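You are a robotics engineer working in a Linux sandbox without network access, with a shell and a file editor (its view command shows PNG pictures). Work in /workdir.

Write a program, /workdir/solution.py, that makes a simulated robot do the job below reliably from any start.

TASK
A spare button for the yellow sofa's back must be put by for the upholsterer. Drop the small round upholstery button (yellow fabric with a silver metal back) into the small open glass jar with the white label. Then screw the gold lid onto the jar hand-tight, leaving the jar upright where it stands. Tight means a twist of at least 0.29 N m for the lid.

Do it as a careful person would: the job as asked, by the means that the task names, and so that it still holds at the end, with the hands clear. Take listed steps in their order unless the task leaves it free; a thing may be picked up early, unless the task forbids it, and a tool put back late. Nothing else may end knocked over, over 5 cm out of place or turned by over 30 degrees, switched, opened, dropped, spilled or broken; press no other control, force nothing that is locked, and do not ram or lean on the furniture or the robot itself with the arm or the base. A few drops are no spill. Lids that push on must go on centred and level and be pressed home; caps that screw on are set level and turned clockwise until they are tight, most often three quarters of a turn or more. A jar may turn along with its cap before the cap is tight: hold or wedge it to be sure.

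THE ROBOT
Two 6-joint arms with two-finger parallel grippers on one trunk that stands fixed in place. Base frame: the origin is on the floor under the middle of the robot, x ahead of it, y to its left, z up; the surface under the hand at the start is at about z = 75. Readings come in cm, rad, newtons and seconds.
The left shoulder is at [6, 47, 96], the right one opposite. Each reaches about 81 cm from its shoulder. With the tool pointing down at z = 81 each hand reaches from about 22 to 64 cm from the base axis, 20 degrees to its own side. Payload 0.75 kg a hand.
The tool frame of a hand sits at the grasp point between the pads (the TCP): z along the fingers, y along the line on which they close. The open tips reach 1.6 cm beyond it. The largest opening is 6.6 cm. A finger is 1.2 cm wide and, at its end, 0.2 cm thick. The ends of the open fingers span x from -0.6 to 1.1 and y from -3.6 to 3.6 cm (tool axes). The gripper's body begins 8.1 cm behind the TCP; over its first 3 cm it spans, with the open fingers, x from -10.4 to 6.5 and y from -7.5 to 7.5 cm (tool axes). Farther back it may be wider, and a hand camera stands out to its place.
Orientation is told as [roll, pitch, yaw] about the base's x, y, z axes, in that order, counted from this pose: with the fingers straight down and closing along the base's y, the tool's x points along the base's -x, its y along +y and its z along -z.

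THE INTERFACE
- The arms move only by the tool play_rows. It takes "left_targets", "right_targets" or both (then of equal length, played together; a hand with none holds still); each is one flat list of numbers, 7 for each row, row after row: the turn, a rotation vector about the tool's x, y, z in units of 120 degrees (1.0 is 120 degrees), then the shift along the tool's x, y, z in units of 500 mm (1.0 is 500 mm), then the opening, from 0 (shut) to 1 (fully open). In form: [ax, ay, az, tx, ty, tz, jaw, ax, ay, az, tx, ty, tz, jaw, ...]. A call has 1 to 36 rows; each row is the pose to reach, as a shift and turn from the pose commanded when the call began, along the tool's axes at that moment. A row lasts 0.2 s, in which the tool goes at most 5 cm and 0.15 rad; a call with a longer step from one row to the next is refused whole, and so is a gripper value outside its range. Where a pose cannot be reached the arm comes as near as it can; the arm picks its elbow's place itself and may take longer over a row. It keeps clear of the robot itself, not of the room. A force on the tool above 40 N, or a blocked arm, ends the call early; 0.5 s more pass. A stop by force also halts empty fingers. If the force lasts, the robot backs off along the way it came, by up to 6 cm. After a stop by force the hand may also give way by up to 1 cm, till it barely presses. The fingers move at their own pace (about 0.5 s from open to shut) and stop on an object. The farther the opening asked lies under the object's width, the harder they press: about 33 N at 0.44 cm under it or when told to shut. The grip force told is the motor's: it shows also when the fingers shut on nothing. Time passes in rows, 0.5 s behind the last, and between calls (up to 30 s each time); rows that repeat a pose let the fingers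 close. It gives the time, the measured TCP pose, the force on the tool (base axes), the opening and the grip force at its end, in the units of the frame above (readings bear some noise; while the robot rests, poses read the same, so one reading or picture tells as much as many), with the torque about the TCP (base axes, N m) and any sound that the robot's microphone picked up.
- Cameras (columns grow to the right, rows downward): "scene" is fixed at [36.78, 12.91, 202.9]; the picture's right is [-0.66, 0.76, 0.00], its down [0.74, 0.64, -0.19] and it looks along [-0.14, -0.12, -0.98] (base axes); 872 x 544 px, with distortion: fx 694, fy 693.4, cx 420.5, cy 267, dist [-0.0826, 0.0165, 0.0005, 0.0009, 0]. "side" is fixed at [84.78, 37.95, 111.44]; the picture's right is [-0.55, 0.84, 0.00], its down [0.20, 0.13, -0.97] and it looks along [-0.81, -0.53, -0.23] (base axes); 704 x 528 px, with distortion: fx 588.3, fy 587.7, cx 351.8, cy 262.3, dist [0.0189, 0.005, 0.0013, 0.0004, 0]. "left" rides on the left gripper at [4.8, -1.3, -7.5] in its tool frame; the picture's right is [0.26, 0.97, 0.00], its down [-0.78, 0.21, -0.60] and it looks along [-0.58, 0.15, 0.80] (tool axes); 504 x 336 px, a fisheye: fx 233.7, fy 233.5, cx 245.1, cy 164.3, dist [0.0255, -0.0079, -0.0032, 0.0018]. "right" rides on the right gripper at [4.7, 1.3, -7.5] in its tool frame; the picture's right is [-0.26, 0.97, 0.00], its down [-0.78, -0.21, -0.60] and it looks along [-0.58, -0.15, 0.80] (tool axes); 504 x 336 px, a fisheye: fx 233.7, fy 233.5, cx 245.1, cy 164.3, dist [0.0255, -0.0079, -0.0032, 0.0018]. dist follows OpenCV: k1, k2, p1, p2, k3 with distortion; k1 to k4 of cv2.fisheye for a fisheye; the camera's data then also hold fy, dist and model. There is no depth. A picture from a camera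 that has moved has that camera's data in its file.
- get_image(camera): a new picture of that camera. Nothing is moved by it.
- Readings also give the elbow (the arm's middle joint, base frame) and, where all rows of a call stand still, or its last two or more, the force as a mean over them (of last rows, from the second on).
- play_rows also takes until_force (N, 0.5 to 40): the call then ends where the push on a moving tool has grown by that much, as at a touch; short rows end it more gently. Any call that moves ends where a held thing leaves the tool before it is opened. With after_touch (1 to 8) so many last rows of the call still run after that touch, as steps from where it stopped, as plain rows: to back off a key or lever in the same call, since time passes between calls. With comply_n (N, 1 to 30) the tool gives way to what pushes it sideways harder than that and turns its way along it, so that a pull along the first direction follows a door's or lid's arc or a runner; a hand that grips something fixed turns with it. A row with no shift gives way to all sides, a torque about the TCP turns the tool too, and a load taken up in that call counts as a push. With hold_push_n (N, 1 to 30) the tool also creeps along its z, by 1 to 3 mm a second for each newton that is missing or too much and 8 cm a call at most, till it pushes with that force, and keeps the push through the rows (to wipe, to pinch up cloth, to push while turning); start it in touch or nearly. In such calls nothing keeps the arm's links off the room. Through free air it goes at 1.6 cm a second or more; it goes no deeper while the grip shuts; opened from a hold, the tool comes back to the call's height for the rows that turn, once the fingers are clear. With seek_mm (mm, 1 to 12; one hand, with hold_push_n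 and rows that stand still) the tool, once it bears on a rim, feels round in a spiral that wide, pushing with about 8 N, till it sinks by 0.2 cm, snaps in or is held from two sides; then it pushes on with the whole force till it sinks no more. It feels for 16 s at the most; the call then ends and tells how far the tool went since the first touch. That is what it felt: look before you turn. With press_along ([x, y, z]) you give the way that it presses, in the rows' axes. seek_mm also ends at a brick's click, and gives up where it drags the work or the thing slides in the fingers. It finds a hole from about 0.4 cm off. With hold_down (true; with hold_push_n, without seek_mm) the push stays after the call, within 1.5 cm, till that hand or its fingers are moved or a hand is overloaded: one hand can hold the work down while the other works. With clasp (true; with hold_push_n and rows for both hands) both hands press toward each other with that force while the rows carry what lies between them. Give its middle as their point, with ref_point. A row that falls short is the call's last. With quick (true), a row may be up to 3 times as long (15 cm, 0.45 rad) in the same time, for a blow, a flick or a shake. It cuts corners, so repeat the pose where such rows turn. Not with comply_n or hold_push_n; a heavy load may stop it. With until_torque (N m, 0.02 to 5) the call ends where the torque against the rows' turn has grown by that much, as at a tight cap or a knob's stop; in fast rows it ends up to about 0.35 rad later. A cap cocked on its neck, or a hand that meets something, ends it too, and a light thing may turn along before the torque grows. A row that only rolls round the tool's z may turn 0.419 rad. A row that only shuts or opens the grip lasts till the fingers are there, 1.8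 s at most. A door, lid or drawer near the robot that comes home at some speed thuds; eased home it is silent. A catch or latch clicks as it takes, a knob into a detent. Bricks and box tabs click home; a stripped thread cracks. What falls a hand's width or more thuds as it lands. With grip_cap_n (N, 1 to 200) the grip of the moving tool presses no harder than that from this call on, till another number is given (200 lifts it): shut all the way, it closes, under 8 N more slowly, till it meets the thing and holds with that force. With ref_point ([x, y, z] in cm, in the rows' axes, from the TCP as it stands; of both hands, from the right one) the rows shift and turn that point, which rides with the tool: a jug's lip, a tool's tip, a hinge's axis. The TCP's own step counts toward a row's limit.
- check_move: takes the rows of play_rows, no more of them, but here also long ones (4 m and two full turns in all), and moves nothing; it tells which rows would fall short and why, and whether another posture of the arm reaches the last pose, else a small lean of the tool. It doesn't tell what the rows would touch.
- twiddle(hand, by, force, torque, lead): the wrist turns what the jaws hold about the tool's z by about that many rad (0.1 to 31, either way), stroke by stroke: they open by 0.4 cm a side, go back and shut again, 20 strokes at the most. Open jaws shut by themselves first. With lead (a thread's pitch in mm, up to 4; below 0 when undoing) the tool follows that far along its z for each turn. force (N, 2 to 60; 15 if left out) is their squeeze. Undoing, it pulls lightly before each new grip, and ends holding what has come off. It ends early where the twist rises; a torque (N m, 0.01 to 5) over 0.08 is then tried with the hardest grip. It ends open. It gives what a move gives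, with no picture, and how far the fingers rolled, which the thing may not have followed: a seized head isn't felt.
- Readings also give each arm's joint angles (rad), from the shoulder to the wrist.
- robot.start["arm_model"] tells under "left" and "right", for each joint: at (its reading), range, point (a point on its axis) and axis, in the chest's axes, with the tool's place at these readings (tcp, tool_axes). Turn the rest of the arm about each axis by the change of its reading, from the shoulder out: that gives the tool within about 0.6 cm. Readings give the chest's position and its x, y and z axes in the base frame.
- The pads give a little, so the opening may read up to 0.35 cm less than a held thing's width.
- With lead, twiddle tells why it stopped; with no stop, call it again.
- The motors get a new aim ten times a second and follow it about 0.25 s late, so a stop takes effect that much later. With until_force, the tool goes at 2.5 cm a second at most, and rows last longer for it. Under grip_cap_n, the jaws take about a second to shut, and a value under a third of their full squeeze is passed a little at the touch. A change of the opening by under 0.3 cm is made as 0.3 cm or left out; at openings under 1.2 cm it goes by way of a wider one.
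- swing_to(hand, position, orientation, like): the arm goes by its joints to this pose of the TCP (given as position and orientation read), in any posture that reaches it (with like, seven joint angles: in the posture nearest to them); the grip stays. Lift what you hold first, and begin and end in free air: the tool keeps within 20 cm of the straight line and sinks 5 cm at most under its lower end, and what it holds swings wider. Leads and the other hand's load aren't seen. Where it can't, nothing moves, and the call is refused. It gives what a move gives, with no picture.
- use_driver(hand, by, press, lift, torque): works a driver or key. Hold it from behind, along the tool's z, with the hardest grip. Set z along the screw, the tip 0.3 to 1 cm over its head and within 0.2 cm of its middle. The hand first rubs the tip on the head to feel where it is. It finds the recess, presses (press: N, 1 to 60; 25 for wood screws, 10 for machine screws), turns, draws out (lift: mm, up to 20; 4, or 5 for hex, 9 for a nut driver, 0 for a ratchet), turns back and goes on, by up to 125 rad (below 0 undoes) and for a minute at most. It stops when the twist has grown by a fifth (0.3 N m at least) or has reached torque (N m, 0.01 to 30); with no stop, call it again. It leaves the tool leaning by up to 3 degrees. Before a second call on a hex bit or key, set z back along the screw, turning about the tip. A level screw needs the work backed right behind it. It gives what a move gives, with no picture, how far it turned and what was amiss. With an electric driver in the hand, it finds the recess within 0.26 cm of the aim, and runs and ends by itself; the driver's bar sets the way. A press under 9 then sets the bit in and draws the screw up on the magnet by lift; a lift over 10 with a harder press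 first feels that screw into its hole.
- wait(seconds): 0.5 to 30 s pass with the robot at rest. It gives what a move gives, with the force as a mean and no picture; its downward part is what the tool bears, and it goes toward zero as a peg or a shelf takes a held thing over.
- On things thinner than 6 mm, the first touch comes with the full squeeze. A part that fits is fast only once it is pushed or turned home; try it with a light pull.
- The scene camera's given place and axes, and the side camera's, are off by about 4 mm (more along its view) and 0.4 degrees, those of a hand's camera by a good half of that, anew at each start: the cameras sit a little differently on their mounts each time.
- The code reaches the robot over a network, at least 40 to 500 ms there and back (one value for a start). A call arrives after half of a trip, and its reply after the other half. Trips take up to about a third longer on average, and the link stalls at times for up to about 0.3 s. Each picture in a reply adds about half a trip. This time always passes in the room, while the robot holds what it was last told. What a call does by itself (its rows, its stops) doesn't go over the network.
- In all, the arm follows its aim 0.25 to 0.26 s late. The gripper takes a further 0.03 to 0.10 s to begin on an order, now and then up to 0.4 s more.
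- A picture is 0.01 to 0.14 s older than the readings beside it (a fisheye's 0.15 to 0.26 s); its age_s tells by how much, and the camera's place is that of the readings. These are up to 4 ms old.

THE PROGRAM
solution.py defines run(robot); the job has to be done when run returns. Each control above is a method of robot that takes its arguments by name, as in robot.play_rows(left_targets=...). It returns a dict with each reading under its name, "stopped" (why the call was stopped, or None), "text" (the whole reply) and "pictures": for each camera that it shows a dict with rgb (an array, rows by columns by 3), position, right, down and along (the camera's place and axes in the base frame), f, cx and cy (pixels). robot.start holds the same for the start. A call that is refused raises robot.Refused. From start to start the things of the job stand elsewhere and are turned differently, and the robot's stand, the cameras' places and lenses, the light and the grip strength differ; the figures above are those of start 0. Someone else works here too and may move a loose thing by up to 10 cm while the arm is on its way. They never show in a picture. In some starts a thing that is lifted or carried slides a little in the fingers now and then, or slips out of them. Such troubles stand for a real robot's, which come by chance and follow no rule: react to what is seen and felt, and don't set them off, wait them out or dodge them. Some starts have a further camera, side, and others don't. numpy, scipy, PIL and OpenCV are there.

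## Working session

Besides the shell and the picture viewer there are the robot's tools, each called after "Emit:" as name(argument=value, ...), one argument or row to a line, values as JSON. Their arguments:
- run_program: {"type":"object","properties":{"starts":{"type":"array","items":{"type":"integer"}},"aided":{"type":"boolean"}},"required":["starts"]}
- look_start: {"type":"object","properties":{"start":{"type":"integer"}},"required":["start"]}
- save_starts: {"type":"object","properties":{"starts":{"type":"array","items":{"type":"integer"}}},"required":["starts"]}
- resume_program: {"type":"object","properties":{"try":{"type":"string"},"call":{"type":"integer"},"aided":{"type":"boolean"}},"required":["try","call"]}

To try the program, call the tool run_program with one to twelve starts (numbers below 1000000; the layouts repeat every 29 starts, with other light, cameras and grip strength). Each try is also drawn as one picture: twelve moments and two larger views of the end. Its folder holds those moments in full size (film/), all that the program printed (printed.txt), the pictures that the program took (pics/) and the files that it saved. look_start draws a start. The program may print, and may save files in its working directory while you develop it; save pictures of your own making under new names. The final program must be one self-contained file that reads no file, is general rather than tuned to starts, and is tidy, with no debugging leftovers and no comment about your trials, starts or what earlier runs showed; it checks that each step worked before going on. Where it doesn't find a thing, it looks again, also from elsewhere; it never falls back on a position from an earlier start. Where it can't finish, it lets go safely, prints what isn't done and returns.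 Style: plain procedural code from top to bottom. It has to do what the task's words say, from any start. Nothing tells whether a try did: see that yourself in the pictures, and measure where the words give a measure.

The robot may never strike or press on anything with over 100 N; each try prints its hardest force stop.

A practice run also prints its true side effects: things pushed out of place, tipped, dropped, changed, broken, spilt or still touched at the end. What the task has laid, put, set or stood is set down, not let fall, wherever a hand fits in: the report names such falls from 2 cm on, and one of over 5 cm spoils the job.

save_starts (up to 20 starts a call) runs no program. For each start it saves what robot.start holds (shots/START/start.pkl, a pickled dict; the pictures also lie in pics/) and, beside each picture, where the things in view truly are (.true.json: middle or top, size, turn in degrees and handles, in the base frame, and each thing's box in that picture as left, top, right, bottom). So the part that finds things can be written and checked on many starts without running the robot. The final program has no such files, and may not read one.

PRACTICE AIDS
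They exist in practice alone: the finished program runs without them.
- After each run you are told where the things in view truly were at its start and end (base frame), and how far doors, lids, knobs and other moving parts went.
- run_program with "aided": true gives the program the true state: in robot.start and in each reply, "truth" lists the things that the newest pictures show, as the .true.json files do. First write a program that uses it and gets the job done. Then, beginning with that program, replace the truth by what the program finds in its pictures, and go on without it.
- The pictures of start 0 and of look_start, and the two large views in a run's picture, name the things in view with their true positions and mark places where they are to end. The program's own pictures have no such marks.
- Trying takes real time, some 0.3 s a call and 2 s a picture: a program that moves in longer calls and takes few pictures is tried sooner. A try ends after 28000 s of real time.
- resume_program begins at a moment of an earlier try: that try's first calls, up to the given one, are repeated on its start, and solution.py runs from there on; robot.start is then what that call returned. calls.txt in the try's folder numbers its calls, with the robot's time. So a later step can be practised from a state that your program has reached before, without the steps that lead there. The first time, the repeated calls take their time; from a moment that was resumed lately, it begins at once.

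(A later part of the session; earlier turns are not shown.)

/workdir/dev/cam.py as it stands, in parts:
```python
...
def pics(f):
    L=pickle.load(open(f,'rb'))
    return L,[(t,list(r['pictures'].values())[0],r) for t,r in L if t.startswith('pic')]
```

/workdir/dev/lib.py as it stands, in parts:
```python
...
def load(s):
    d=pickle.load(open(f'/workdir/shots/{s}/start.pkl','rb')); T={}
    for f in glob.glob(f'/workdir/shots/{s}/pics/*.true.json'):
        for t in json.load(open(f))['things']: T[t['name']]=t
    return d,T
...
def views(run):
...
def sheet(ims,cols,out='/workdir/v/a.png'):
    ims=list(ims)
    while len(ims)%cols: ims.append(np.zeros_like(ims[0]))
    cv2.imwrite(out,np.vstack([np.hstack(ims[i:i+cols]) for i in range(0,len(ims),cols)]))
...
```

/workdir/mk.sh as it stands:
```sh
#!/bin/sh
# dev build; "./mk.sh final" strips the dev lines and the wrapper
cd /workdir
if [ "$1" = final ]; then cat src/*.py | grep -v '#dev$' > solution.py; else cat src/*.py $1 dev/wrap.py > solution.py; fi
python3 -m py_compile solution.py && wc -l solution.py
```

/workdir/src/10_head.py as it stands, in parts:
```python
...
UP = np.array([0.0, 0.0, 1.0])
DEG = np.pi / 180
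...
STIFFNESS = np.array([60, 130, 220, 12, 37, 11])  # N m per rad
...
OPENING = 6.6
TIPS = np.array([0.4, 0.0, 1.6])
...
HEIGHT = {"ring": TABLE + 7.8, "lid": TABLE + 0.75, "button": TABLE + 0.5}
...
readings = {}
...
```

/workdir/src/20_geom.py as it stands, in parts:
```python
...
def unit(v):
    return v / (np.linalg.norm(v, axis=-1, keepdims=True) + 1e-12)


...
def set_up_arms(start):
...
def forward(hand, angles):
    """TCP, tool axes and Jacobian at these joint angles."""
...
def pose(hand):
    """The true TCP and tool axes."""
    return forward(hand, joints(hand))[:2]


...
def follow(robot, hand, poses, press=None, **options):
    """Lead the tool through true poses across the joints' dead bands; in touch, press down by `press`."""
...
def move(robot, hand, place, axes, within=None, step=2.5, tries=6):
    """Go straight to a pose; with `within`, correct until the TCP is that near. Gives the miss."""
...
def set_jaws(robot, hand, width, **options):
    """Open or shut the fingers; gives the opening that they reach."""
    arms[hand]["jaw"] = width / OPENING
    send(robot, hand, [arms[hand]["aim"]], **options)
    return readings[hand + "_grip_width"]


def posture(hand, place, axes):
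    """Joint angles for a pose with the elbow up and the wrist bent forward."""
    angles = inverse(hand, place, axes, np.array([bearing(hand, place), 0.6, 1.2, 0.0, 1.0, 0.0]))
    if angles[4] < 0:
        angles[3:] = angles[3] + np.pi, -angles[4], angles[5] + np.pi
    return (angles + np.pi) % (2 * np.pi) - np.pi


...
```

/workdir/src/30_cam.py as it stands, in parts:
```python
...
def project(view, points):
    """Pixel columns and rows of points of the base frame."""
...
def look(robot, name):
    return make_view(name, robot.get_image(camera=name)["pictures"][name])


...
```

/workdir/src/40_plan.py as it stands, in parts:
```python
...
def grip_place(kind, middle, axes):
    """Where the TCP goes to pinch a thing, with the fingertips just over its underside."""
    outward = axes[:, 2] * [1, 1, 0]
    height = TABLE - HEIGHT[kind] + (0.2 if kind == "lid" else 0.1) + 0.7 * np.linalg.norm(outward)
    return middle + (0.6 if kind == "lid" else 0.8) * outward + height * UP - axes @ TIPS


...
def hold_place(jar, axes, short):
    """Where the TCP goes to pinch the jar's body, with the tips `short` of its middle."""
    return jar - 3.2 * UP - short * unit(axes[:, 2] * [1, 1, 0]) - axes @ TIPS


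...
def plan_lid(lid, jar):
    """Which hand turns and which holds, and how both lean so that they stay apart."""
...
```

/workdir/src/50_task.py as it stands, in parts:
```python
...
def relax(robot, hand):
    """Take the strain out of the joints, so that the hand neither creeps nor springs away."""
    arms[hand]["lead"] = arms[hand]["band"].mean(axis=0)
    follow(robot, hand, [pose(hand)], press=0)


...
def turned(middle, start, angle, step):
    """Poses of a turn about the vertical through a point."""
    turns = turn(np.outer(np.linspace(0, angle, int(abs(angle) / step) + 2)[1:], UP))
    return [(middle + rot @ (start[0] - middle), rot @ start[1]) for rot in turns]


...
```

```bash
cd /workdir && cat show.py res.py dev/e22.py t21.py t22.py; ls runs dev; ls runs/017_start1
```

```text
import re,sys
# compact view of out.txt: show.py run first last [flags]
run=sys.argv[1]; a=int(sys.argv[2]) if len(sys.argv)>2 else 0; b=int(sys.argv[3]) if len(sys.argv)>3 else 9999; fl=sys.argv[4] if len(sys.argv)>4 else ''
n=0; last={}; out=[]
for l in open(f'/workdir/runs/{run}/out.txt').read().split('\n'):
    m=re.match(r'  #(\d+)',l)
    if m: n=int(m[1])
    def f(m):
        same=last.get(m[1])==m[0]; last[m[1]]=m[0]; return '' if same else m[0]
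    l=re.sub(r' ([ujl])\[[^]]*\]y\S*',f,l)
    if 'T' not in fl: l=re.sub(r' T\[\S+ \S+ (\S+)\]',r' T\1',l)
    l=re.sub(r'F\[(\S+) (\S+) (\S+)\]',lambda m:'F%.0f,%.0f,%.0f'%tuple(map(float,m.groups())),l)
    l=re.sub(r' t\d+ ',' ',l); l=re.sub(r'\s+',' ',l).replace('[ ','[').replace(' ]',']').replace('.0t','t').strip()
    l=re.sub(r' w6\.(6|59|58|57) g[01]','',l); l=re.sub(r'\(the readings are from.*?measured one','',l)
    if not a<=n<=b: continue
    if l.startswith('lag'):
        if 'l' in fl: out[-1]+=' '+l
        elif 'm' in fl: out[-1]+=' m'+l.split('miss ')[1]
    elif l.startswith('spot') and 'pic' in out[-1][:12]: out[-1]+=l[4:]
    elif not l.startswith('! ') or 'the' in l: out.append(l)
print('\n'.join(o[:330] for o in out))
# res.py run call devfile : builds solution.py that restores the arm state after that call and runs step(robot)
import pickle,sys,base64,os
run,n,f=sys.argv[1],int(sys.argv[2]),sys.argv[3]
L=pickle.load(open(f'/workdir/runs/{run}/log.pkl','rb'))
st={k:v for k,v in L[0][2].items() if k not in('pictures','truth','text')}
blob=base64.b64encode(pickle.dumps((st,L[n+1][3],L[n+1][4]))).decode()
open('/workdir/dev/_r.py','w').write(open(f).read()+f'''
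def run(robot):
    import pickle,base64
    st,rd,ar=pickle.loads(base64.b64decode("{blob}"))
    set_up_arms(st); readings.update(rd)
    for h in ar: arms[h].update(ar[h])
    step(robot)
''')
os.system('/workdir/mk.sh dev/_r.py')
PRESS=18
def step(robot):
    t,h='right','left'
    now=pose(t); offset=grip_place('lid',np.zeros(3),now[1]); mid=now[0]-offset
    look(robot,h)
    rel = lambda: (_TRUTH['lid']['yaw'] - _TRUTH['button jar']['yaw']) % 360
    r0=rel()
    P=turned(mid,now,-60*DEG,2.02*DEG)
    for k in range(0,len(P)-1,2):
        st=follow(robot,t,P[k:k+2]+[P[k+1]],press=PRESS)
        print('X',2*k+4,(r0-rel())%360,_TRUTH['button jar']['yaw'],_TRUTH['button jar']['tilt'],_TRUTH['button jar']['centre'],'Tz',readings[t+'_torque'][2],readings[t+'_force'],readings[t+'_position'][2],readings[h+'_grip_width'],st)
        if st or readings[h+'_grip_width']<6: break
exec(open('dev/lib.py').read())
_c=contrast
def c2(view,image,inside,outside):
    step=sample(view,image,inside)-sample(view,image,outside)
    return np.nan_to_num(np.hypot(step[...,0],0.6*step[...,1]))
ims=[]
for run,ns in (('013_start0',(76,80,82,105)),('013_start3',(77,81,90,94)),('013_start15',(82,86,102,124))):
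    V=views(run)
    for n in ns:
        v=V[n]; j=np.array(v['T']['button jar']['centre'])+3.17*UP; l=np.array(v['T']['lid']['centre'])
        v['hidden'][:]=False
        contrast=_c; m,sc=search(v,'ring',j-0.5*UP,(1,1,0.5)); contrast=c2; m,a,seen=fit(v,'ring',m,UP,0.03)
        contrast=_c; lm,lsc=search(v,'lid',m+l-j,1.0,-a); contrast=c2; lm,la,lseen=fit(v,'lid',lm,-a,0.06)
        print(run,n,'ring',m-j,a[:2]/DEG,v['T']['button jar'].get('tilt'),'%.2f %.2f'%(sc,seen),'lid',lm-m,'true',l-j,-la[:2]/DEG,v['T']['lid'].get('tilt'),'%.2f %.2f'%(lsc,lseen))
        ims.append(draw(v,[('ring',m,a),('lid',lm,la)],K=4,size=340)[::-1,::-1])
sheet(ims,4)
import sys,numpy as np,cv2
runs=sys.argv[1:]; im=np.full((260*len(runs),1300,3),255,np.uint8)
for i,r in enumerate(runs):
    X=np.array([l.split()[1:] for l in open(f'runs/{r}/out.txt') if l.startswith('X')],float)
    if not len(X): continue
    y=lambda v:int(260*i+210-190*v); x=lambda k:30+k*12
    for g in(0,.25,.5,.75,1): cv2.line(im,(0,y(g)),(1300,y(g)),(210,210,210)); cv2.putText(im,str(g),(0,y(g)),0,.35,0)
    cv2.putText(im,r,(60,260*i+30),0,.5,0)
    for k in range(len(X)):
        if X[k,1]==0: cv2.line(im,(x(k)-6,y(1)),(x(k)-6,y(0)),(150,150,150))
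        if X[k,2]>240 and k%2: cv2.putText(im,'%d'%(X[k,2]-200),(x(k)-8,y(-.18)),0,.35,0)
    for v,c in((X[:,4],(255,0,0)),(X[:,5],(0,0,255)),((X[:,6]-6)*2,(0,160,0)),((X[0,3]-X[:,3])/20,(0,0,0))):
        cv2.polylines(im,[np.int32([(x(k),y(np.clip(t,-.2,1.1))) for k,t in enumerate(v)])],False,c,1,cv2.LINE_AA)
cv2.imwrite('v/a.png',im)
dev:
_r.py
base.py
boxes.py
cam.py
e1.py
e2.py
e20.py
e21.py
e22.py
e3.py
e4.py
e5.py
e6.py
e7.py
e8.py
kin.py
lib.py
obs.py
old_grain_cam.py
reg.py
wrap.py

runs:
003_start0
003_start1
004_start0
005_start0
005_start1
005_start16
005_start4
005_start6
005_start8
006_start2
006_start3
006_start7
007_start0
008_start0
008_start4
009_start4
010_start4
011_start4
012_start4
013_start0
013_start11
013_start15
013_start3
013_start6
013_start8
014_start0
014_start1
014_start15
014_start2
014_start3
014_start6
015_start11
015_start15
015_start3
016_start11
017_start1
017_start16
017_start20
017_start6
017_start8
018_start1
calls.txt
film
film.png
log.pkl
out.txt
pics
printed.txt
solution.py
```

```bash
cd /workdir && ls runs/017_start1/film runs/017_start1/*.png; python3 show.py 017_start1 60 125 | cut -c1-220
```

```text
runs/017_start1/film.png

runs/017_start1/film:
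00_0s.png
01_18s.png
02_41s.png
03_57s.png
04_83s.png
05_106s.png
06_127s.png
07_159s.png
08_199s.png
09_246s.png
10_305s.png
11_364s.png
#60 r5 p[35.87 -13.0 79.38] F-9,-10,4 T-0.29
#61 r3 p[35.84 -13.02 78.9] F1,2,6 T-0.13
#62 r3 p[35.77 -13.06 78.7] F-6,-10,5 T-0.03
#63 r4 p[35.71 -13.08 77.64] F-6,-9,5 T-0.23
#64 r3 p[35.76 -12.97 77.27] F1,2,5 T-0.24
#65 r3 p[35.73 -13.05 76.95] F-2,-0,6 T-0.24
#66 pic right lid [36.31 -12.09 75.63] d [-0.01 0.04 -0.02] tilt [0. 0.] sc 0.89 seen 0.94
#67 r1 p[35.77 -13.0 76.93] F1,4,5 T-0.22 w5.65 g24 l[35.0 -12.0 75.8]y-90t0
#68 r5 p[35.7 -13.29 78.85] F3,4,-8 T-0.18 w5.67 g24 l[35.0 -12.3 77.7]y-91t0
#69 r8 p[33.49 -13.13 92.04] F-0,-2,-9 T0.17 w5.65 g24 l[33.0 -12.2 91.0]y-90t0
#70 pic left ring [28.33 3.7 82.76] d [-0.07 -0.08 0.02] tilt [0.1 0.4] sc 0.95 seen 0.94
offset left [-0.01 -0.01 0.19 0.71 -1.52 0.61] res [-0.03 0.12 0.34]
#71 l4 p[30.99 6.31 80.8] F10,-6,-4 T-0.34 l[33.0 -12.2 91.2]y-90t0
#72 l6 p[30.16 5.49 80.83] F15,-9,-9 T-0.43 l[33.0 -12.1 91.2]y-90t0
#73 l7 p[29.59 5.12 80.78] F15,-11,-9 T-0.26 u[28.0 4.1 76.2]y177t0 j[28.1 3.9 79.7]y40t0 l[33.0 -12.1 91.3]y-90t0
#74 pic left ring [28.25 3.83 82.74] d [-0.08 0.12 -0.03] tilt [0.06 0.48] sc 0.97 seen 0.98
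offset left [-0.01 -0.02 0.18 0.65 -1.46 0.64] res [-0.05 0.08 0.45]
pinch miss [-0.07 0.24 0.15]
#75 l1 p[29.54 5.13 80.77] F14,-11,-2 T-0.28 w6.5 g22 u[28.0 4.1 76.3]y177t0 j[28.0 3.9 79.7]y40t0 l[33.0 -12.1 91.4]y-90t0
#76 l1 p[29.53 5.13 80.78] F-3,1,2 T0.1 w6.5 g22 l[33.0 -12.1 91.4]y-90t1
#77 pic left ring [28.14 3.84 82.75] d [-0.09 -0. -0.] tilt [-0.05 0.59] sc 0.97 seen 1.00
offset left [-0.01 -0.05 0.22 0.64 -1.48 0.72] res [-0.05 -0.01 0.52]
#78 r11 p[28.52 2.72 92.14] F-8,-16,-0 T0.03 w5.6 g23 l[28.0 3.5 91.2]y-33t0
#79 r4 p[28.36 2.81 91.28] F2,4,6 T0.02 w5.6 g23 l[27.9 3.6 90.3]y-33t0
#80 r3 p[28.28 2.71 90.6] F1,4,6 T0.07 w5.6 g23 l[27.8 3.5 89.6]y-34t1
#81 pic right
#82 pic left
hover 6.5 [-0.09 -0.06 6.62] [-0.2 -0.4 6.73]
#83 r4 p[28.66 3.0 89.62] F-8,-16,1 T-0.03 w5.6 g23 l[28.2 3.8 88.7]y-33t0
#84 r3 p[28.59 3.1 89.12] F4,4,6 T0.09 w5.6 g22 l[28.1 3.9 88.2]y-33t0
#85 r3 p[28.41 3.17 88.65] F2,7,6 T0.04 w5.6 g23 l[27.9 3.9 87.7]y-33t1
#86 pic right
#87 pic left
hover 5.0 [-0.09 0.06 4.77] [-0.1 0. 4.83]
#88 r3 p[28.56 3.24 88.19] F2,4,6 T0.02 w5.6 g23 l[28.1 4.0 87.2]y-33t0
#89 r3 p[28.57 3.12 87.94] F1,4,6 T0.09 w5.6 g23 l[28.1 3.9 87.0]y-33t0
#90 r3 p[28.42 3.06 87.68] F-7,-15,-0 T-0.02 w5.6 g23 l[27.9 3.8 86.7]y-33t1
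#91 pic right
#92 pic left
hover 4.0 [-0.1 -0.11 3.85] [-0.1 -0.1 3.83]
#93 r3 p[28.53 3.06 87.18] F4,4,7 T0.02 w5.6 g24 u[28.0 4.1 76.2]y177t0 l[28.1 3.9 86.2]y-33t0
#94 r3 p[28.64 3.08 86.94] F-8,-18,-0 T-0.04 w5.6 g23 l[28.1 3.9 86.0]y-33t0
#95 pic right
#96 pic left
hover 3.2 [0.11 -0.07 3.09] [0.1 0. 3.13]
#97 r3 p[28.56 3.05 86.59] F3,4,7 T0.02 w5.6 g23 l[28.1 3.8 85.6]y-33t0
#98 r3 p[28.5 3.09 86.36] F0,3,5 T0.01 w5.6 g24 l[28.0 3.9 85.4]y-33t0
#99 pic right
#100 pic left
hover 2.6 [-0.05 0.01 2.55] [0. 0. 2.53]
#101 r9 p[28.5 3.06 85.5] F0,-2,5 T0.03 w5.6 g24 l[28.0 3.8 84.5]y-33t1
#102 pic left
#103 r3 p[28.47 2.99 85.16] F1,1,6 T0.0 w5.6 g23 u[27.9 4.0 76.3]y176t0 j[28.0 3.8 79.7]y39t0 l[28.0 3.8 84.2]y-33t0
#104 pic right
#105 pic left
!seat [0. 0. 1.33]
#106 r4 p[28.54 2.99 85.14] F-2,-6,13 T0.02 w5.6 g23 u[27.9 4.0 76.2]y176t0 j[28.0 3.8 79.6]y39t0 l[28.0 3.8 84.2]y-37t0
X 0 0 4.0 39.0 0.02 -0.07 6.45
#107 r4 p[28.57 2.97 85.13] F-0,-1,13 T0.09 w5.6 g23 l[28.0 3.8 84.2]y-41t0
X 0 2 8.0 39.0 0.09 0.04 6.45
#108 r4 p[28.61 2.92 85.15] F-3,-9,11 T0.11 w5.6 g23 l[28.0 3.8 84.2]y-45t0
X 0 4 12.0 39.0 0.11 0.01 6.45
#109 r4 p[28.61 2.85 85.16] F-3,-11,12 T0.12 w5.6 g23 u[27.9 4.0 76.3]y176t0 j[28.0 3.8 79.7]y39t0 l[28.0 3.7 84.2]y-49t1
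X 0 6 16.0 39.0 0.12 -0.0 6.45
#110 r4 p[28.66 2.88 85.15] F-4,-11,12 T0.16 w5.6 g23 u[27.9 4.0 76.2]y176t0 l[28.0 3.8 84.2]y-53t0
X 0 8 20.0 39.0 0.16 0.01 6.45
#111 r4 p[28.68 2.86 85.15] F-3,-12,13 T0.16 w5.6 g23 j[28.0 3.8 79.6]y39t0 l[28.0 3.8 84.2]y-57t0
X 0 10 24.0 39.0 0.16 0.02 6.45
#112 r4 p[28.7 2.85 85.16] F-3,-11,13 T0.17 w5.6 g23 l[28.0 3.8 84.2]y-62t0
X 0 12 29.0 39.0 0.17 -0.02 6.45
#113 r4 p[28.7 2.83 85.16] F-2,-12,13 T0.21 w5.6 g22 l[28.0 3.8 84.2]y-66t0
X 0 14 33.0 39.0 0.21 -0.01 6.42
#114 r4 p[28.7 2.83 85.17] F0,-7,14 T0.12 w5.6 g23 l[28.0 3.8 84.2]y-70t0
X 0 16 37.0 39.0 0.12 0.0 6.42
#115 r4 p[28.7 2.82 85.17] F-3,-15,15 T0.23 w5.6 g23 l[28.0 3.8 84.1]y-74t0
X 0 18 41.0 39.0 0.23 0.06 6.42
#116 r4 p[28.7 2.82 85.18] F-2,-15,14 T0.2 w5.6 g23 l[28.0 3.8 84.1]y-78t0
X 0 20 45.0 39.0 0.2 -0.0 6.42
#117 r4 p[28.68 2.82 85.2] F-1,-15,14 T0.25 w5.6 g24 j[27.9 3.8 79.6]y38t0 l[27.9 3.8 84.1]y-82t0
X 0 22 48.0 38.0 0.25 0.02 6.42
#118 r4 p[28.65 2.84 85.21] F-1,-14,15 T0.25 w5.6 g23 l[27.9 3.8 84.1]y-86t0
X 0 24 52.0 38.0 0.25 0.01 6.42
#119 r4 p[28.63 2.83 85.22] F-1,-15,15 T0.24 w5.6 g23 l[27.9 3.8 84.1]y-90t0
X 0 26 56.0 38.0 0.24 0.01 6.42
#120 r4 p[28.62 2.85 85.23] F-2,-16,14 T0.27 w5.6 g23 l[27.9 3.8 84.1]y-94t0
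X 0 28 60.0 38.0 0.27 -0.01 6.42
#121 pic left
!t 61 60.0 38.0 6.42 -0.01
#122 r1 p[28.61 2.87 85.23] F-4,-14,-3 T0.18 w5.6 g23 j[27.9 3.8 79.7]y38t0
#123 r1 p[28.62 2.84 85.25] F-3,-14,-1 T0.12 u[27.9 4.0 76.2]y175t0 j[27.9 3.8 79.6]y38t0
#124 r5 p[28.63 2.74 86.84] F-0,-2,-9 T0.18
#125 r13 p[28.13 2.45 87.99] F5,11,-6 T0.01
```

View /workdir/runs/017_start1/film.png

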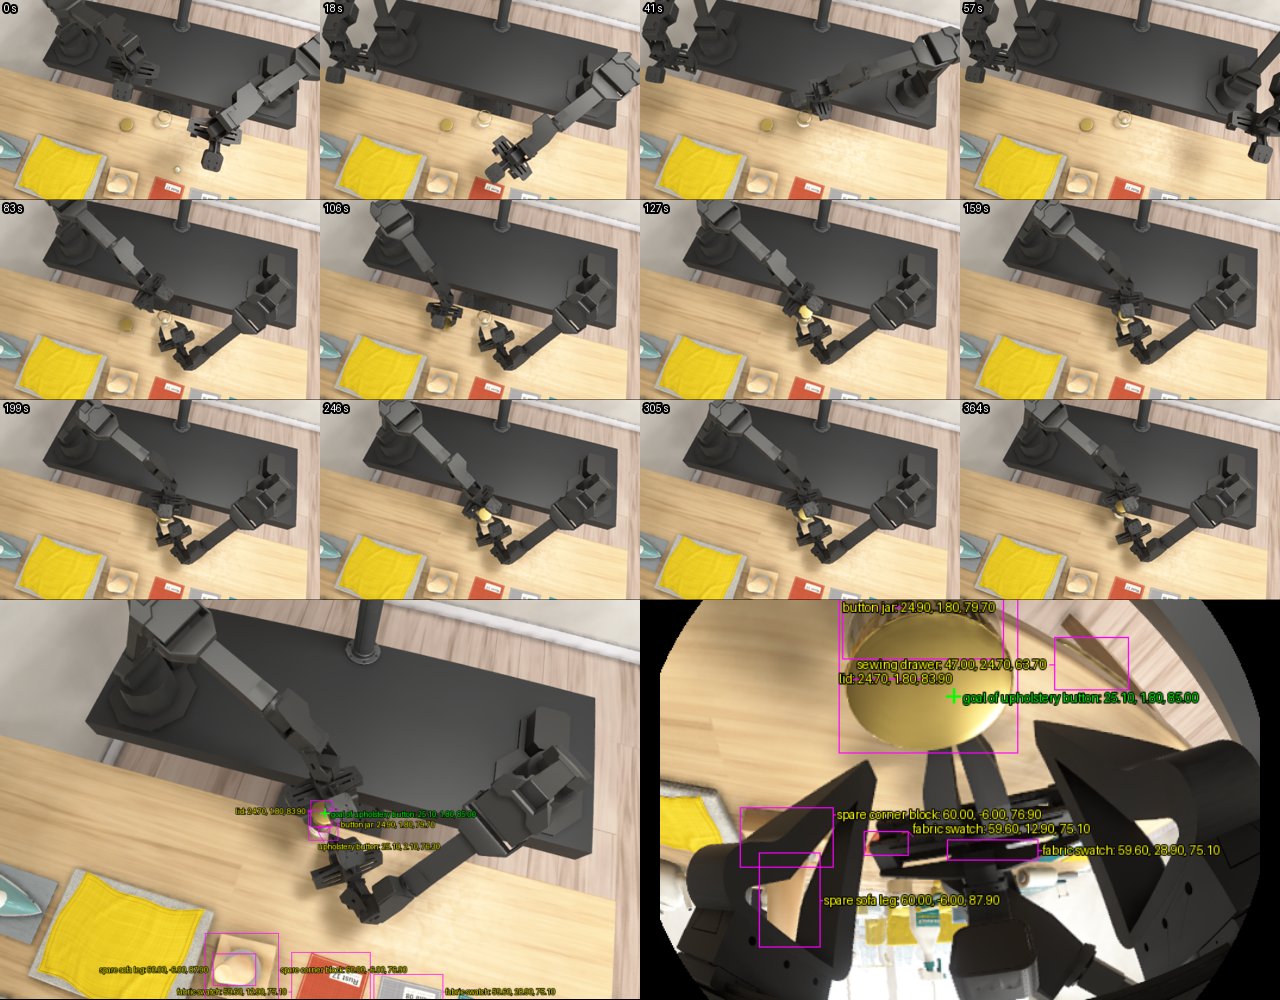

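```bash
cd /workdir && for r in 017_start1 017_start16 017_start20 017_start8; do echo $r; grep -E '^(X [4-9]|!t|pinch)' runs/$r/out.txt | awk '{ if($1=="X") printf "%s/%s/%s/%s  ", $4+0,$5+0,$6,$8; else print "\n" $0}'; done
```

```text
017_start1

pinch miss [-0.07  0.24  0.15]

!t 61 60.0 38.0 6.42 -0.01

!t 61 120.0 38.0 6.4 -0.03

!t 60 179.0 37.0 6.38 -0.02

!t 60 239.0 37.0 6.35 0.09
242/37/0.05/6.42  246/37/0.16/6.42  250/37/0.22/6.42  253/37/0.34/6.42  256/36/0.45/6.4  257/35/0.45/6.38  258/34/0.49/6.35  260/33/0.6/6.33  262/32/0.59/6.3  
!t 34 262.0 32.0 6.3 0.38
262/31/0.43/6.35  263/30/0.54/6.33  263/30/0.35/6.33  265/29/0.52/6.3  
!t 15 265.0 29.0 6.3 0.34
265/33/0.48/6.3  265/31/0.52/6.28  265/29/0.52/6.25  265/29/0.47/6.25  267/28/0.63/6.25  270/27/0.7/6.25  270/22/0.22/5.2  
!t 28 270.0 22.0 5.2 0.08
017_start16

pinch miss [-0.03  0.34  0.08]

pinch miss [-0.07  0.29  0.15]

!t 60 59.0 27.0 6.46 0.17

!t 59 118.0 27.0 6.44 0.21

!t 60 177.0 27.0 6.41 0.17

!t 60 237.0 26.0 6.4 0.23
241/26/0.18/6.38  244/26/0.31/6.38  248/26/0.31/6.37  252/26/0.37/6.37  256/26/0.47/6.36  259/25/0.44/6.34  263/25/0.49/6.34  265/23/0.43/6.29  268/22/0.53/6.25  
!t 35 268.0 22.0 6.25 0.4
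267/23/0.54/6.46  270/23/0.67/6.44  269/20/0.76/6.4  269/18/0.72/6.34  
!t 13 269.0 18.0 6.34 0.48
017_start20

pinch miss [ 0.04  0.11 -0.09]

!t 60 59.0 -154.0 6.38 -0.01

!t 59 118.0 -155.0 6.34 0.05

!t 60 177.0 -156.0 6.48 -0.04

!t 60 236.0 -156.0 6.43 0.07
240/-156/0.22/6.43  244/-156/0.22/6.43  248/-156/0.32/6.43  251/-157/0.32/6.41  254/-158/0.38/6.38  257/-159/0.36/6.36  260/-160/0.46/6.31  
!t 27 260.0 -160.0 6.31 0.01
261/-162/0.58/6.41  265/-162/0.75/6.38  267/-163/0.65/6.36  270/-164/0.68/6.36  271/-165/0.83/6.34  
!t 17 271.0 -165.0 6.34 0.63
017_start8

pinch miss [ 0.07 -0.19 -0.16]

!t 60 60.0 123.0 6.5 0.06

!t 59 121.0 124.0 6.5 0.31

!t 59 179.0 123.0 6.5 0.24

!t 59 238.0 123.0 6.5 0.2
241/123/0.27/6.5  245/123/0.29/6.5  249/123/0.38/6.5  253/123/0.43/6.5  257/123/0.49/6.5  261/123/0.32/6.5  264/123/0.62/6.5  268/123/0.6/6.5  270/122/0.93/6.5  271/120/1.03/6.5  
!t 38 271.0 120.0 6.5 0.81
```

```bash
cd /workdir && cat > t23.py <<'E'
exec(open('dev/lib.py').read())
V=views('017_start1')
ims=[]
for n in (70,77,92,105):
    v=V[n]; ims.append(cv2.resize(v['rgb'][::-1,::-1,::-1],None,fx=1.5,fy=1.5,interpolation=cv2.INTER_CUBIC))
sheet(ims,2)
E
python3 t23.py; cat runs/017_start1/printed.txt | tail -20
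```

```text
!seat [0.   0.   1.33]
!t 61 60.0 38.0 6.42 -0.01
!t 61 120.0 38.0 6.4 -0.03
!t 60 179.0 37.0 6.38 -0.02
!t 60 239.0 37.0 6.35 0.09
!t 34 262.0 32.0 6.3 0.38
!t 15 265.0 29.0 6.3 0.34
!t 28 270.0 22.0 5.2 0.08
!EXC <run_path>.Trouble: the jar slipped out of the fingers
```

View /workdir/v/a.png

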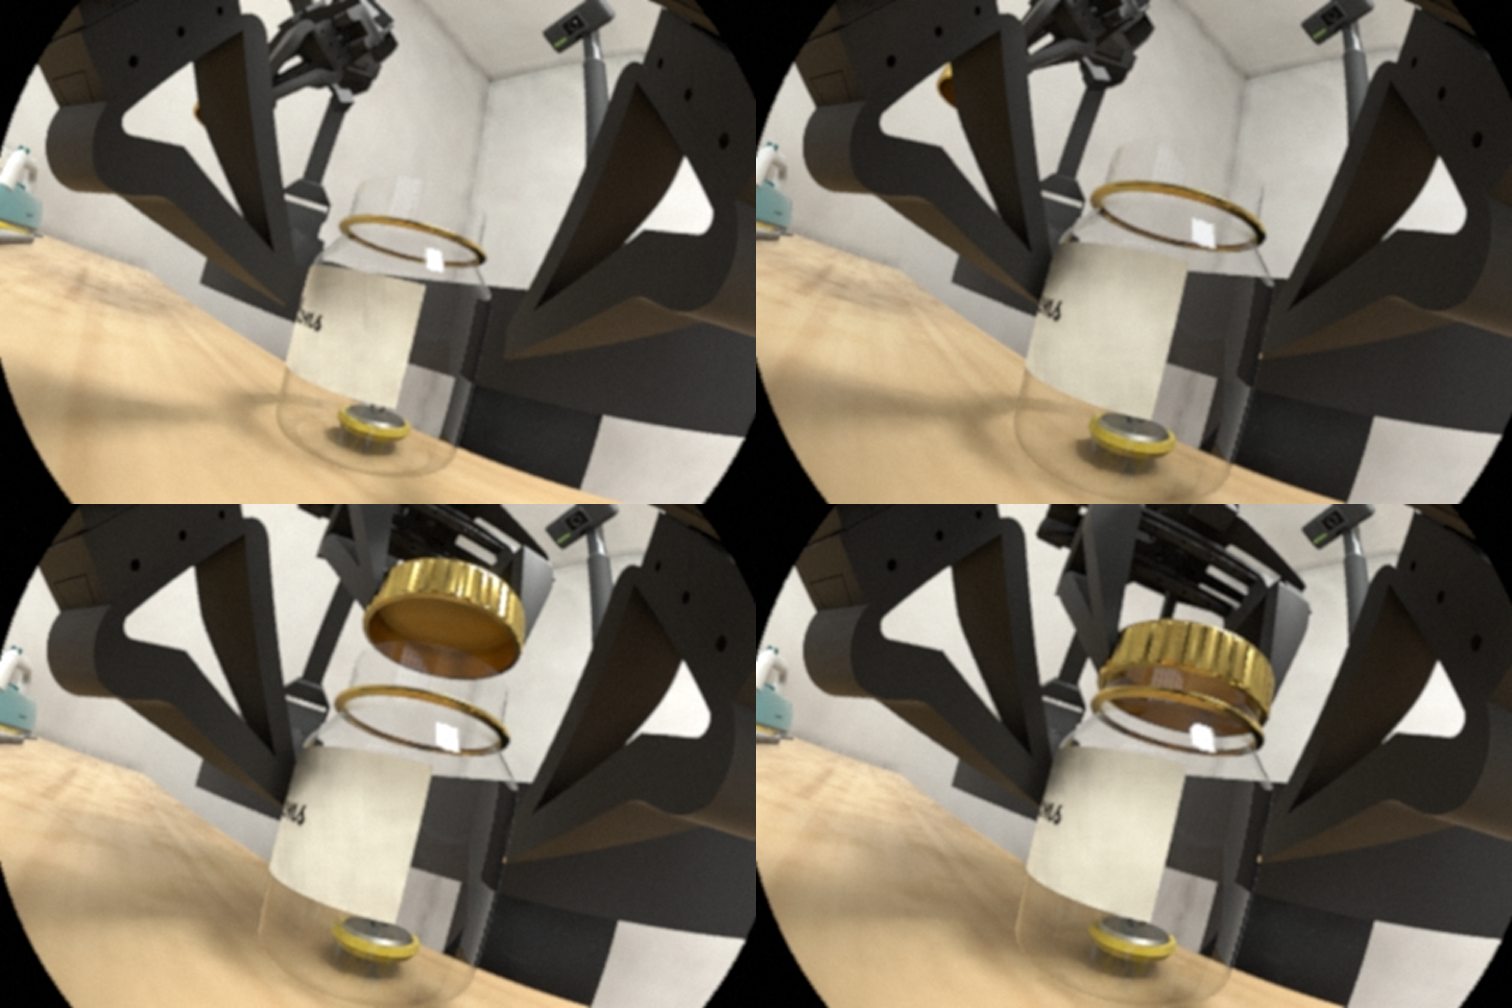

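```bash
cd /workdir && cat > dev/e23.py <<'E'
PRESS=8
def depth(robot,h,tag):
    at,ax=pose(h); out=unit(ax[:,2]*[1,1,0])
    guess=at+ax@TIPS+3.2*UP+0.8*out
    print('S',tag,'truth s %.2f'%((np.array(_TRUTH['button jar']['centre'])-at-ax@TIPS)@out),'tcp %.2f'%(at@out),_TRUTH['button jar']['centre'],_TRUTH['button jar']['tilt'],'F',np.array(readings[h+'_force'])@out,readings[h+'_grip_width'])
def final(robot,t,h):
    now=pose(t); offset=grip_place('lid',np.zeros(3),now[1]); mid=now[0]-offset
    rel = lambda: (_TRUTH['lid']['yaw'] - _TRUTH['button jar']['yaw']) % 360
    r0=rel()
    P=turned(mid,now,-60*DEG,2.02*DEG)
    for k in range(0,len(P)-1,2):
        st=follow(robot,t,P[k:k+2]+[P[k+1]],press=PRESS)
        print('X',2*k+4,239+(r0-rel())%360,_TRUTH['button jar']['yaw'],_TRUTH['button jar']['tilt'],_TRUTH['button jar']['centre'],'Tz',readings[t+'_torque'][2],readings[h+'_torque'][2],readings[t+'_position'][2],readings[h+'_grip_width'],st)
        if st or readings[h+'_grip_width']<6: break
def step(robot):
    t,h='right','left'
    look(robot,h)
    follow(robot,t,[pose(t)]*2,press=PRESS)
    depth(robot,h,'start')
    set_jaws(robot,h,OPENING)
    depth(robot,h,'open')
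    at,ax=pose(h); out=unit(ax[:,2]*[1,1,0])
    for d in (0.3,0.6,0.9,1.2,1.5):
        move(robot,h,at+d*out,ax,step=0.2)
        depth(robot,h,d)
    set_jaws(robot,h,0)
    depth(robot,h,'shut')
    relax(robot,h)
    depth(robot,h,'relax')
    final(robot,t,h)
E
python3 res.py 017_start1 218 dev/e23.py
```

```text
863 solution.py
```

Emit:
resume_program(
  try="017_start1",
  call=218,
  aided=true,
)

```text
start 1: the program ran to its end; ended at 326 s after 25 calls; force stops 0; side effects: button jar is still touched; button jar/cap is still touched; picture: runs/019_start1/film.png
truly, at the start (base frame, cm): upholstery button middle [47.8, 15.1, 75.8], turned -160.0 degrees; button jar middle [28.3, 3.9, 79.6], turned 43.0 degrees; lid middle [35.0, -12.0, 75.7], turned -90.0 degrees; fabric swatch middle [59.6, 12.9, 75.1], its own corners [[53.4, 19.7, 75.2], [52.8, 6.8, 75.1], [65.7, 6.1, 75.1], [66.3, 19.0, 75.1]], 100% lying open; fabric swatch middle [59.6, 28.9, 75.1], its own corners [[52.9, 35.3, 75.1], [53.3, 22.4, 75.1], [66.2, 22.6, 75.1], [65.8, 35.5, 75.1]], 100% lying open; spare sofa leg middle [60.0, -6.0, 87.9], turned -86.0 degrees; spare corner block middle [60.0, -6.0, 76.9], turned -86.0 degrees; fabric swatch middle [59.6, 44.9, 75.1], its own corners [[53.6, 52.0, 75.1], [52.6, 39.0, 75.1], [65.5, 37.9, 75.1], [66.5, 50.8, 75.2]], 100% lying open
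truly, at the end (base frame, cm): upholstery button middle [27.1, 3.5, 76.3], turned 165.0 degrees; button jar middle [27.0, 3.3, 79.7], turned 28.0 degrees; lid middle [27.0, 3.3, 83.9], turned 45.0 degrees; sewing drawer middle [47.0, 24.7, 63.7], slid to 0.0 (shut 0.0, open 32.0); fabric swatch middle [59.6, 12.9, 75.1], its own corners [[53.4, 19.7, 75.2], [52.8, 6.8, 75.1], [65.7, 6.1, 75.1], [66.3, 19.0, 75.1]], 100% lying open; spare corner block middle [60.0, -6.0, 76.9], turned -86.0 degrees; spare sofa leg middle [60.0, -6.0, 87.9], turned -86.0 degrees; fabric swatch middle [59.6, 28.9, 75.1], its own corners [[52.9, 35.3, 75.1], [53.3, 22.4, 75.1], [66.2, 22.6, 75.1], [65.8, 35.5, 75.1]], 100% lying open
truly, parts that move: sewing drawer slides from 0 (shut) to 320 (open) mm: 0 at the start, 0 to 0 on the way, 0 at the end
```

```bash
cd /workdir && grep -E '^(S|X)' runs/019_start1/out.txt
```

```text
S start truth s 0.90 tcp -26.48 [27.7, 3.8, 79.6] 0 F -0.09723225202740221 6.42
S open truth s 0.91 tcp -26.50 [27.7, 3.8, 79.6] 0 F -1.067982186708606 6.6
S 0.3 truth s 0.77 tcp -26.16 [27.7, 3.8, 79.7] 0 F -3.9802130666434485 6.6
S 0.6 truth s 0.73 tcp -26.22 [27.7, 3.8, 79.6] 0 F -1.339378056322625 6.6
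S 0.9 truth s 0.64 tcp -26.16 [27.7, 3.8, 79.6] 0 F -9.742416249301131 6.6
S 1.2 truth s 0.60 tcp -25.95 [27.6, 3.8, 79.6] 0 F -14.727251718255834 6.6
S 1.5 truth s 0.63 tcp -25.95 [27.6, 3.7, 79.6] 0 F -10.342695978577183 6.6
S shut truth s 0.60 tcp -25.93 [27.6, 3.7, 79.6] 0 F -15.401516832057785 6.55
S relax truth s 0.58 tcp -25.91 [27.6, 3.7, 79.6] 0 F -3.9568503151863847 6.55
X 4 242.0 38.0 0 [27.5, 3.7, 79.7] Tz 0.09 0.02 85.11 6.55 None
X 8 246.0 38.0 0 [27.5, 3.7, 79.7] Tz 0.17 -0.02 85.1 6.55 None
X 12 249.0 38.0 0 [27.5, 3.7, 79.7] Tz 0.3 -0.07 85.1 6.55 None
X 16 253.0 38.0 0 [27.5, 3.7, 79.7] Tz 0.39 -0.01 85.11 6.55 None
X 20 256.0 37.0 0 [27.5, 3.6, 79.6] Tz 0.45 -0.11 85.1 6.55 None
X 24 256.0 37.0 0 [27.5, 3.6, 79.7] Tz 0.42 -0.07 84.98 6.53 None
X 28 258.0 36.0 0 [27.4, 3.6, 79.7] Tz 0.57 -0.14 84.95 6.5 None
X 32 261.0 35.0 0 [27.4, 3.5, 79.6] Tz 0.58 -0.1 84.93 6.5 None
X 36 263.0 34.0 0 [27.4, 3.5, 79.6] Tz 0.65 -0.14 84.9 6.45 None
X 40 263.0 32.0 0 [27.3, 3.4, 79.6] Tz 0.7 -0.18 84.87 6.45 None
X 44 267.0 32.0 0 [27.3, 3.4, 79.6] Tz 0.7 -0.12 84.84 6.42 None
X 48 269.0 31.0 0 [27.2, 3.4, 79.6] Tz 0.69 -0.2 84.84 6.4 None
X 52 270.0 28.0 0 [27.1, 3.3, 79.7] Tz 0.68 -0.17 84.84 6.38 None
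X 56 270.0 28.0 0 [27.1, 3.3, 79.7] Tz 0.65 -0.57 84.48 6.38 None
X 60 270.0 28.0 1 [27.0, 3.3, 79.7] Tz 0.73 -0.39 84.39 6.38 None
```

```bash
cd /workdir && cat t13.py; cat > t24.py <<'E'
exec(open('dev/lib.py').read())
for s in range(29):
    d,T=load(s); set_up_arms(d)
    jar=np.array(T['button jar']['centre']); jar[2]=HEIGHT['ring']; lid=np.array(T['lid']['centre'])
    t,h,pick,first,hold=plan_lid(lid,jar)
    q=posture(h,hold_place(jar,hold,0.7),hold); J=forward(h,q)[2][:3]
    out=unit(hold[:,2]*[1,1,0]); C=J@np.diag(1/STIFFNESS)@J.T/100
    J6=forward(h,q)[2]; J6=J6*np.array([.01,.01,.01,1,1,1])[:,None]; K=np.linalg.inv(J6@np.diag(1/STIFFNESS)@J6.T)
    print(s,jar[:2],lid[:2],np.array(T['upholstery button']['centre'][:2]),'az %.0f'%(np.arctan2(out[1],out[0])/DEG),'lean %.0f first %.0f'%(np.arccos(-first[2,2])/DEG,np.arctan2(first[1,2],first[0,2])/DEG),'cm/10N',10*C@out@np.array([out,np.cross(UP,out),UP]).T,'N/cm %.1f'%(out@np.linalg.inv(C)@out))
E
python3 t24.py
```

```text
exec(open('dev/lib.py').read())
az=lambda a:round(np.arctan2(a[1,2],a[0,2])/DEG); ln=lambda a:round(np.arccos(-a[2,2])/DEG)
st=lambda h,p,a:'%.1f'%np.linalg.norm(p-20*a[:,2]-shoulder(h))
for s in range(29):
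    d,T=load(s); set_up_arms(d); at={k:np.r_[T[NAME[k]]['centre'][:2],HEIGHT[k]] for k in NAME}
    t,h,pick,first,hold=plan_lid(at['lid'],at['ring']); last=turn(-STROKE*UP)@first
    bh,bp,bd=plan_button(at['button'],at['ring'])
    print(s,'j',at['ring'][:2].round(),'l',at['lid'][:2].round(),t[0],'lean',ln(first),'pick',az(pick),'first',az(first),'hold',az(hold),'st',*[st(t,grip_place('lid',at['ring']+3*UP,a),a) for a in(first,last)],st(h,hold_place(at['ring'],hold,0),hold),'c%.0f'%plan_lid.cost,'| b',at['button'][:2].round(),bh[0],ln(bp),'c%.0f'%plan_button.cost)
0 [36.   1.7] [ 35. -17.] [34.4 15.3] az -126 lean 25 first 68 cm/10N [ 4.77 -1.01  0.88] N/cm 2.7
1 [28.3  3.9] [ 35. -12.] [47.8 15.1] az -148 lean 25 first 66 cm/10N [4.35 0.13 0.63] N/cm 2.4
2 [35.5  1.1] [ 40. -12.] [47.3  1.8] az -127 lean 25 first 68 cm/10N [ 4.81 -1.03  0.89] N/cm 2.7
3 [36.6  9.8] [ 40. -12.] [51.   7.5] az -136 lean 35 first 92 cm/10N [4.29 0.13 0.62] N/cm 2.4
4 [39.2 -4.8] [ 30. -12.] [43.8 10.3] az -107 lean 25 first 82 cm/10N [ 4.13 -2.51  1.17] N/cm 6.2
5 [32.6 -7.9] [ 40. -17.] [50.2  3. ] az -109 lean 25 first 126 cm/10N [ 3.54 -2.51  1.18] N/cm 7.9
6 [25.7  0.5] [ 47.4 -12. ] [35.9 10.7] az -147 lean 25 first 47 cm/10N [ 4.57 -0.22  0.72] N/cm 2.3
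7 [31.8  7. ] [ 40. -12.] [44.  8.] az -137 lean 25 first 94 cm/10N [ 4.07 -0.17  0.63] N/cm 2.6
8 [52.5  3.8] [ 40. -12.] [32.2 17.4] az -103 lean 50 first 78 cm/10N [ 5.52 -2.37  1.22] N/cm 4.0
9 [45.7 -8.4] [ 35. -17.] [30.4 -2.2] az -84 lean 25 first 104 cm/10N [ 2.44 -2.96  1.38] N/cm 20.1
10 [27.4 -0.7] [ 35. -12.] [37.7 15.8] az -141 lean 25 first 45 cm/10N [ 4.68 -0.6   0.8 ] N/cm 2.5
11 [ 45.9 -13.3] [ 35. -17.] [26.3  4. ] az -77 lean 25 first 110 cm/10N [ 1.52 -2.61  1.42] N/cm 44.3
12 [33.3 -2.3] [ 40. -17.] [30.1  7.6] az -126 lean 25 first 69 cm/10N [ 4.77 -1.44  0.96] N/cm 3.2
13 [44.4 -8.2] [ 35. -12.] [47.2 19.6] az -90 lean 25 first 95 cm/10N [ 2.96 -3.08  1.34] N/cm 14.7
14 [40.7  4.7] [ 35. -12.] [34.9 18. ] az -121 lean 30 first 86 cm/10N [ 4.83 -1.03  0.89] N/cm 2.7
15 [46.   1.9] [ 40. -12.] [37.4  5.6] az -103 lean 35 first 81 cm/10N [ 4.49 -2.25  1.12] N/cm 4.9
16 [41.3  8.6] [30. -7.] [37.7 26. ] az -122 lean 40 first 88 cm/10N [ 4.66 -0.59  0.79] N/cm 2.5
17 [43.3 -0.4] [ 35. -12.] [29.7 -1. ] az -107 lean 25 first 81 cm/10N [ 4.5  -2.25  1.12] N/cm 4.9
18 [40.8 -5.1] [ 35. -17.] [46.1  6.6] az -106 lean 25 first 80 cm/10N [ 4.28 -2.64  1.2 ] N/cm 6.3
19 [ 45.6 -12.4] [ 35. -17.] [36.5 -7.5] az -81 lean 25 first 111 cm/10N [ 2.   -2.97  1.4 ] N/cm 30.4
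20 [49.  -2.2] [ 40. -17.] [33.1 11.5] az -99 lean 35 first 86 cm/10N [ 4.64 -2.97  1.27] N/cm 6.5
21 [38.6 -2.5] [ 35. -12.] [39.1 12.8] az -117 lean 25 first 74 cm/10N [ 4.82 -1.94  1.07] N/cm 3.9
22 [46.  -4.3] [ 35. -12.] [46.3  5.3] az -97 lean 25 first 87 cm/10N [ 3.98 -2.99  1.27] N/cm 8.3
23 [41.   2.5] [ 35. -17.] [47.6 14.8] az -117 lean 25 first 85 cm/10N [ 4.81 -1.46  0.97] N/cm 3.2
24 [28.8 -3.3] [ 35. -17.] [29.6  9.1] az -136 lean 25 first 52 cm/10N [ 4.93 -1.06  0.91] N/cm 2.7
25 [39.3 -1.3] [ 35. -12.] [34.4 18.8] az -115 lean 25 first 74 cm/10N [ 4.73 -1.89  1.05] N/cm 3.9
26 [34.8  2. ] [ 35. -12.] [37.7 11.3] az -127 lean 25 first 70 cm/10N [ 4.61 -0.96  0.85] N/cm 2.8
27 [42.8  0. ] [ 30. -17.] [22.8  1.4] az -107 lean 25 first 82 cm/10N [ 4.41 -2.19  1.1 ] N/cm 4.9
28 [35.  -3.2] [ 35. -17.] [42.5 -0.9] az -120 lean 25 first 66 cm/10N [ 4.62 -1.83  1.03] N/cm 3.9
```

```bash
cd /workdir && cat > dev/ds.py <<'E'
import re,os
RUNS=['015_start15','015_start3','015_start11','017_start8','017_start16','017_start1','017_start20']
def tags(run):
    out=[];pics=[]
    for l in open(f'/workdir/runs/{run}/out.txt'):
        m=re.match(r'  #(\d+) pic (\w+)',l)
        if m: pics.append((int(m[1]),m[2]))
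        last=lambda c:[n for n,k in pics if k==c][-1]
        if l.startswith('hover'): out.append((l.split()[1],last('left'),last('right')))
        if l.startswith('offset left'): ring=last('left')
        if l.startswith('!seat'): out.append(('seat',last('left'),last('right')))
        if l.startswith('!t '): out.append(('stroke',last('left'),None))
        if l.startswith('regrip'): out.append(('regrip',last('left'),last('right')))
    return ring,out
def truth(v):
    j=np.array(v['T']['button jar']['centre']); j[2]=82.8; return j,np.array(v['T']['lid']['centre'])
def crop(v,p,w=170,K=2):
    u=project(v,p); return cv2.resize(cv2.getRectSubPix(v['rgb'],(w,w),(float(u[0]),float(u[1])))[::-1,::-1,::-1],None,fx=K,fy=K,interpolation=cv2.INTER_CUBIC)
E
cat > t25.py <<'E'
exec(open('dev/lib.py').read()); exec(open('dev/ds.py').read())
ims=[]
for run in RUNS[:4]:
    V=views(run); ring,tg=tags(run); print(run,ring,tg[:8])
    for t,l,r in [tg[1],tg[3],tg[4],tg[5]]:
        v=V[l]; j,_=truth(v); at,ax=v['tcp']; ims.append(crop(v,at+ax@TIPS+5.2*UP+0.8*unit(ax[:,2]*[1,1,0]),160,2.2))
sheet(ims,4)
E
python3 t25.py
```

```text
015_start15 84 [('6.5', 89, 88), ('5.0', 93, 92), ('4.0', 97, 96), ('3.2', 101, 100), ('2.6', 105, 104), ('seat', 110, 109), ('stroke', 112, None), ('regrip', 117, 118)]
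015_start3 78 [('6.5', 83, 82), ('5.0', 88, 87), ('4.0', 92, 91), ('3.2', 95, 94), ('2.6', 100, 99), ('seat', 105, 104), ('6.5', 108, 107), ('5.0', 111, 110)]
015_start11 79 [('6.5', 85, 84), ('5.0', 89, 88), ('4.0', 93, 92), ('3.2', 97, 96), ('2.6', 101, 100), ('seat', 106, 105), ('stroke', 108, None), ('regrip', 113, 114)]
017_start8 90 [('6.5', 95, 94), ('5.0', 100, 99), ('4.0', 107, 106), ('3.2', 111, 110), ('2.6', 117, 116), ('seat', 122, 121), ('stroke', 138, None), ('regrip', 143, 144)]
```

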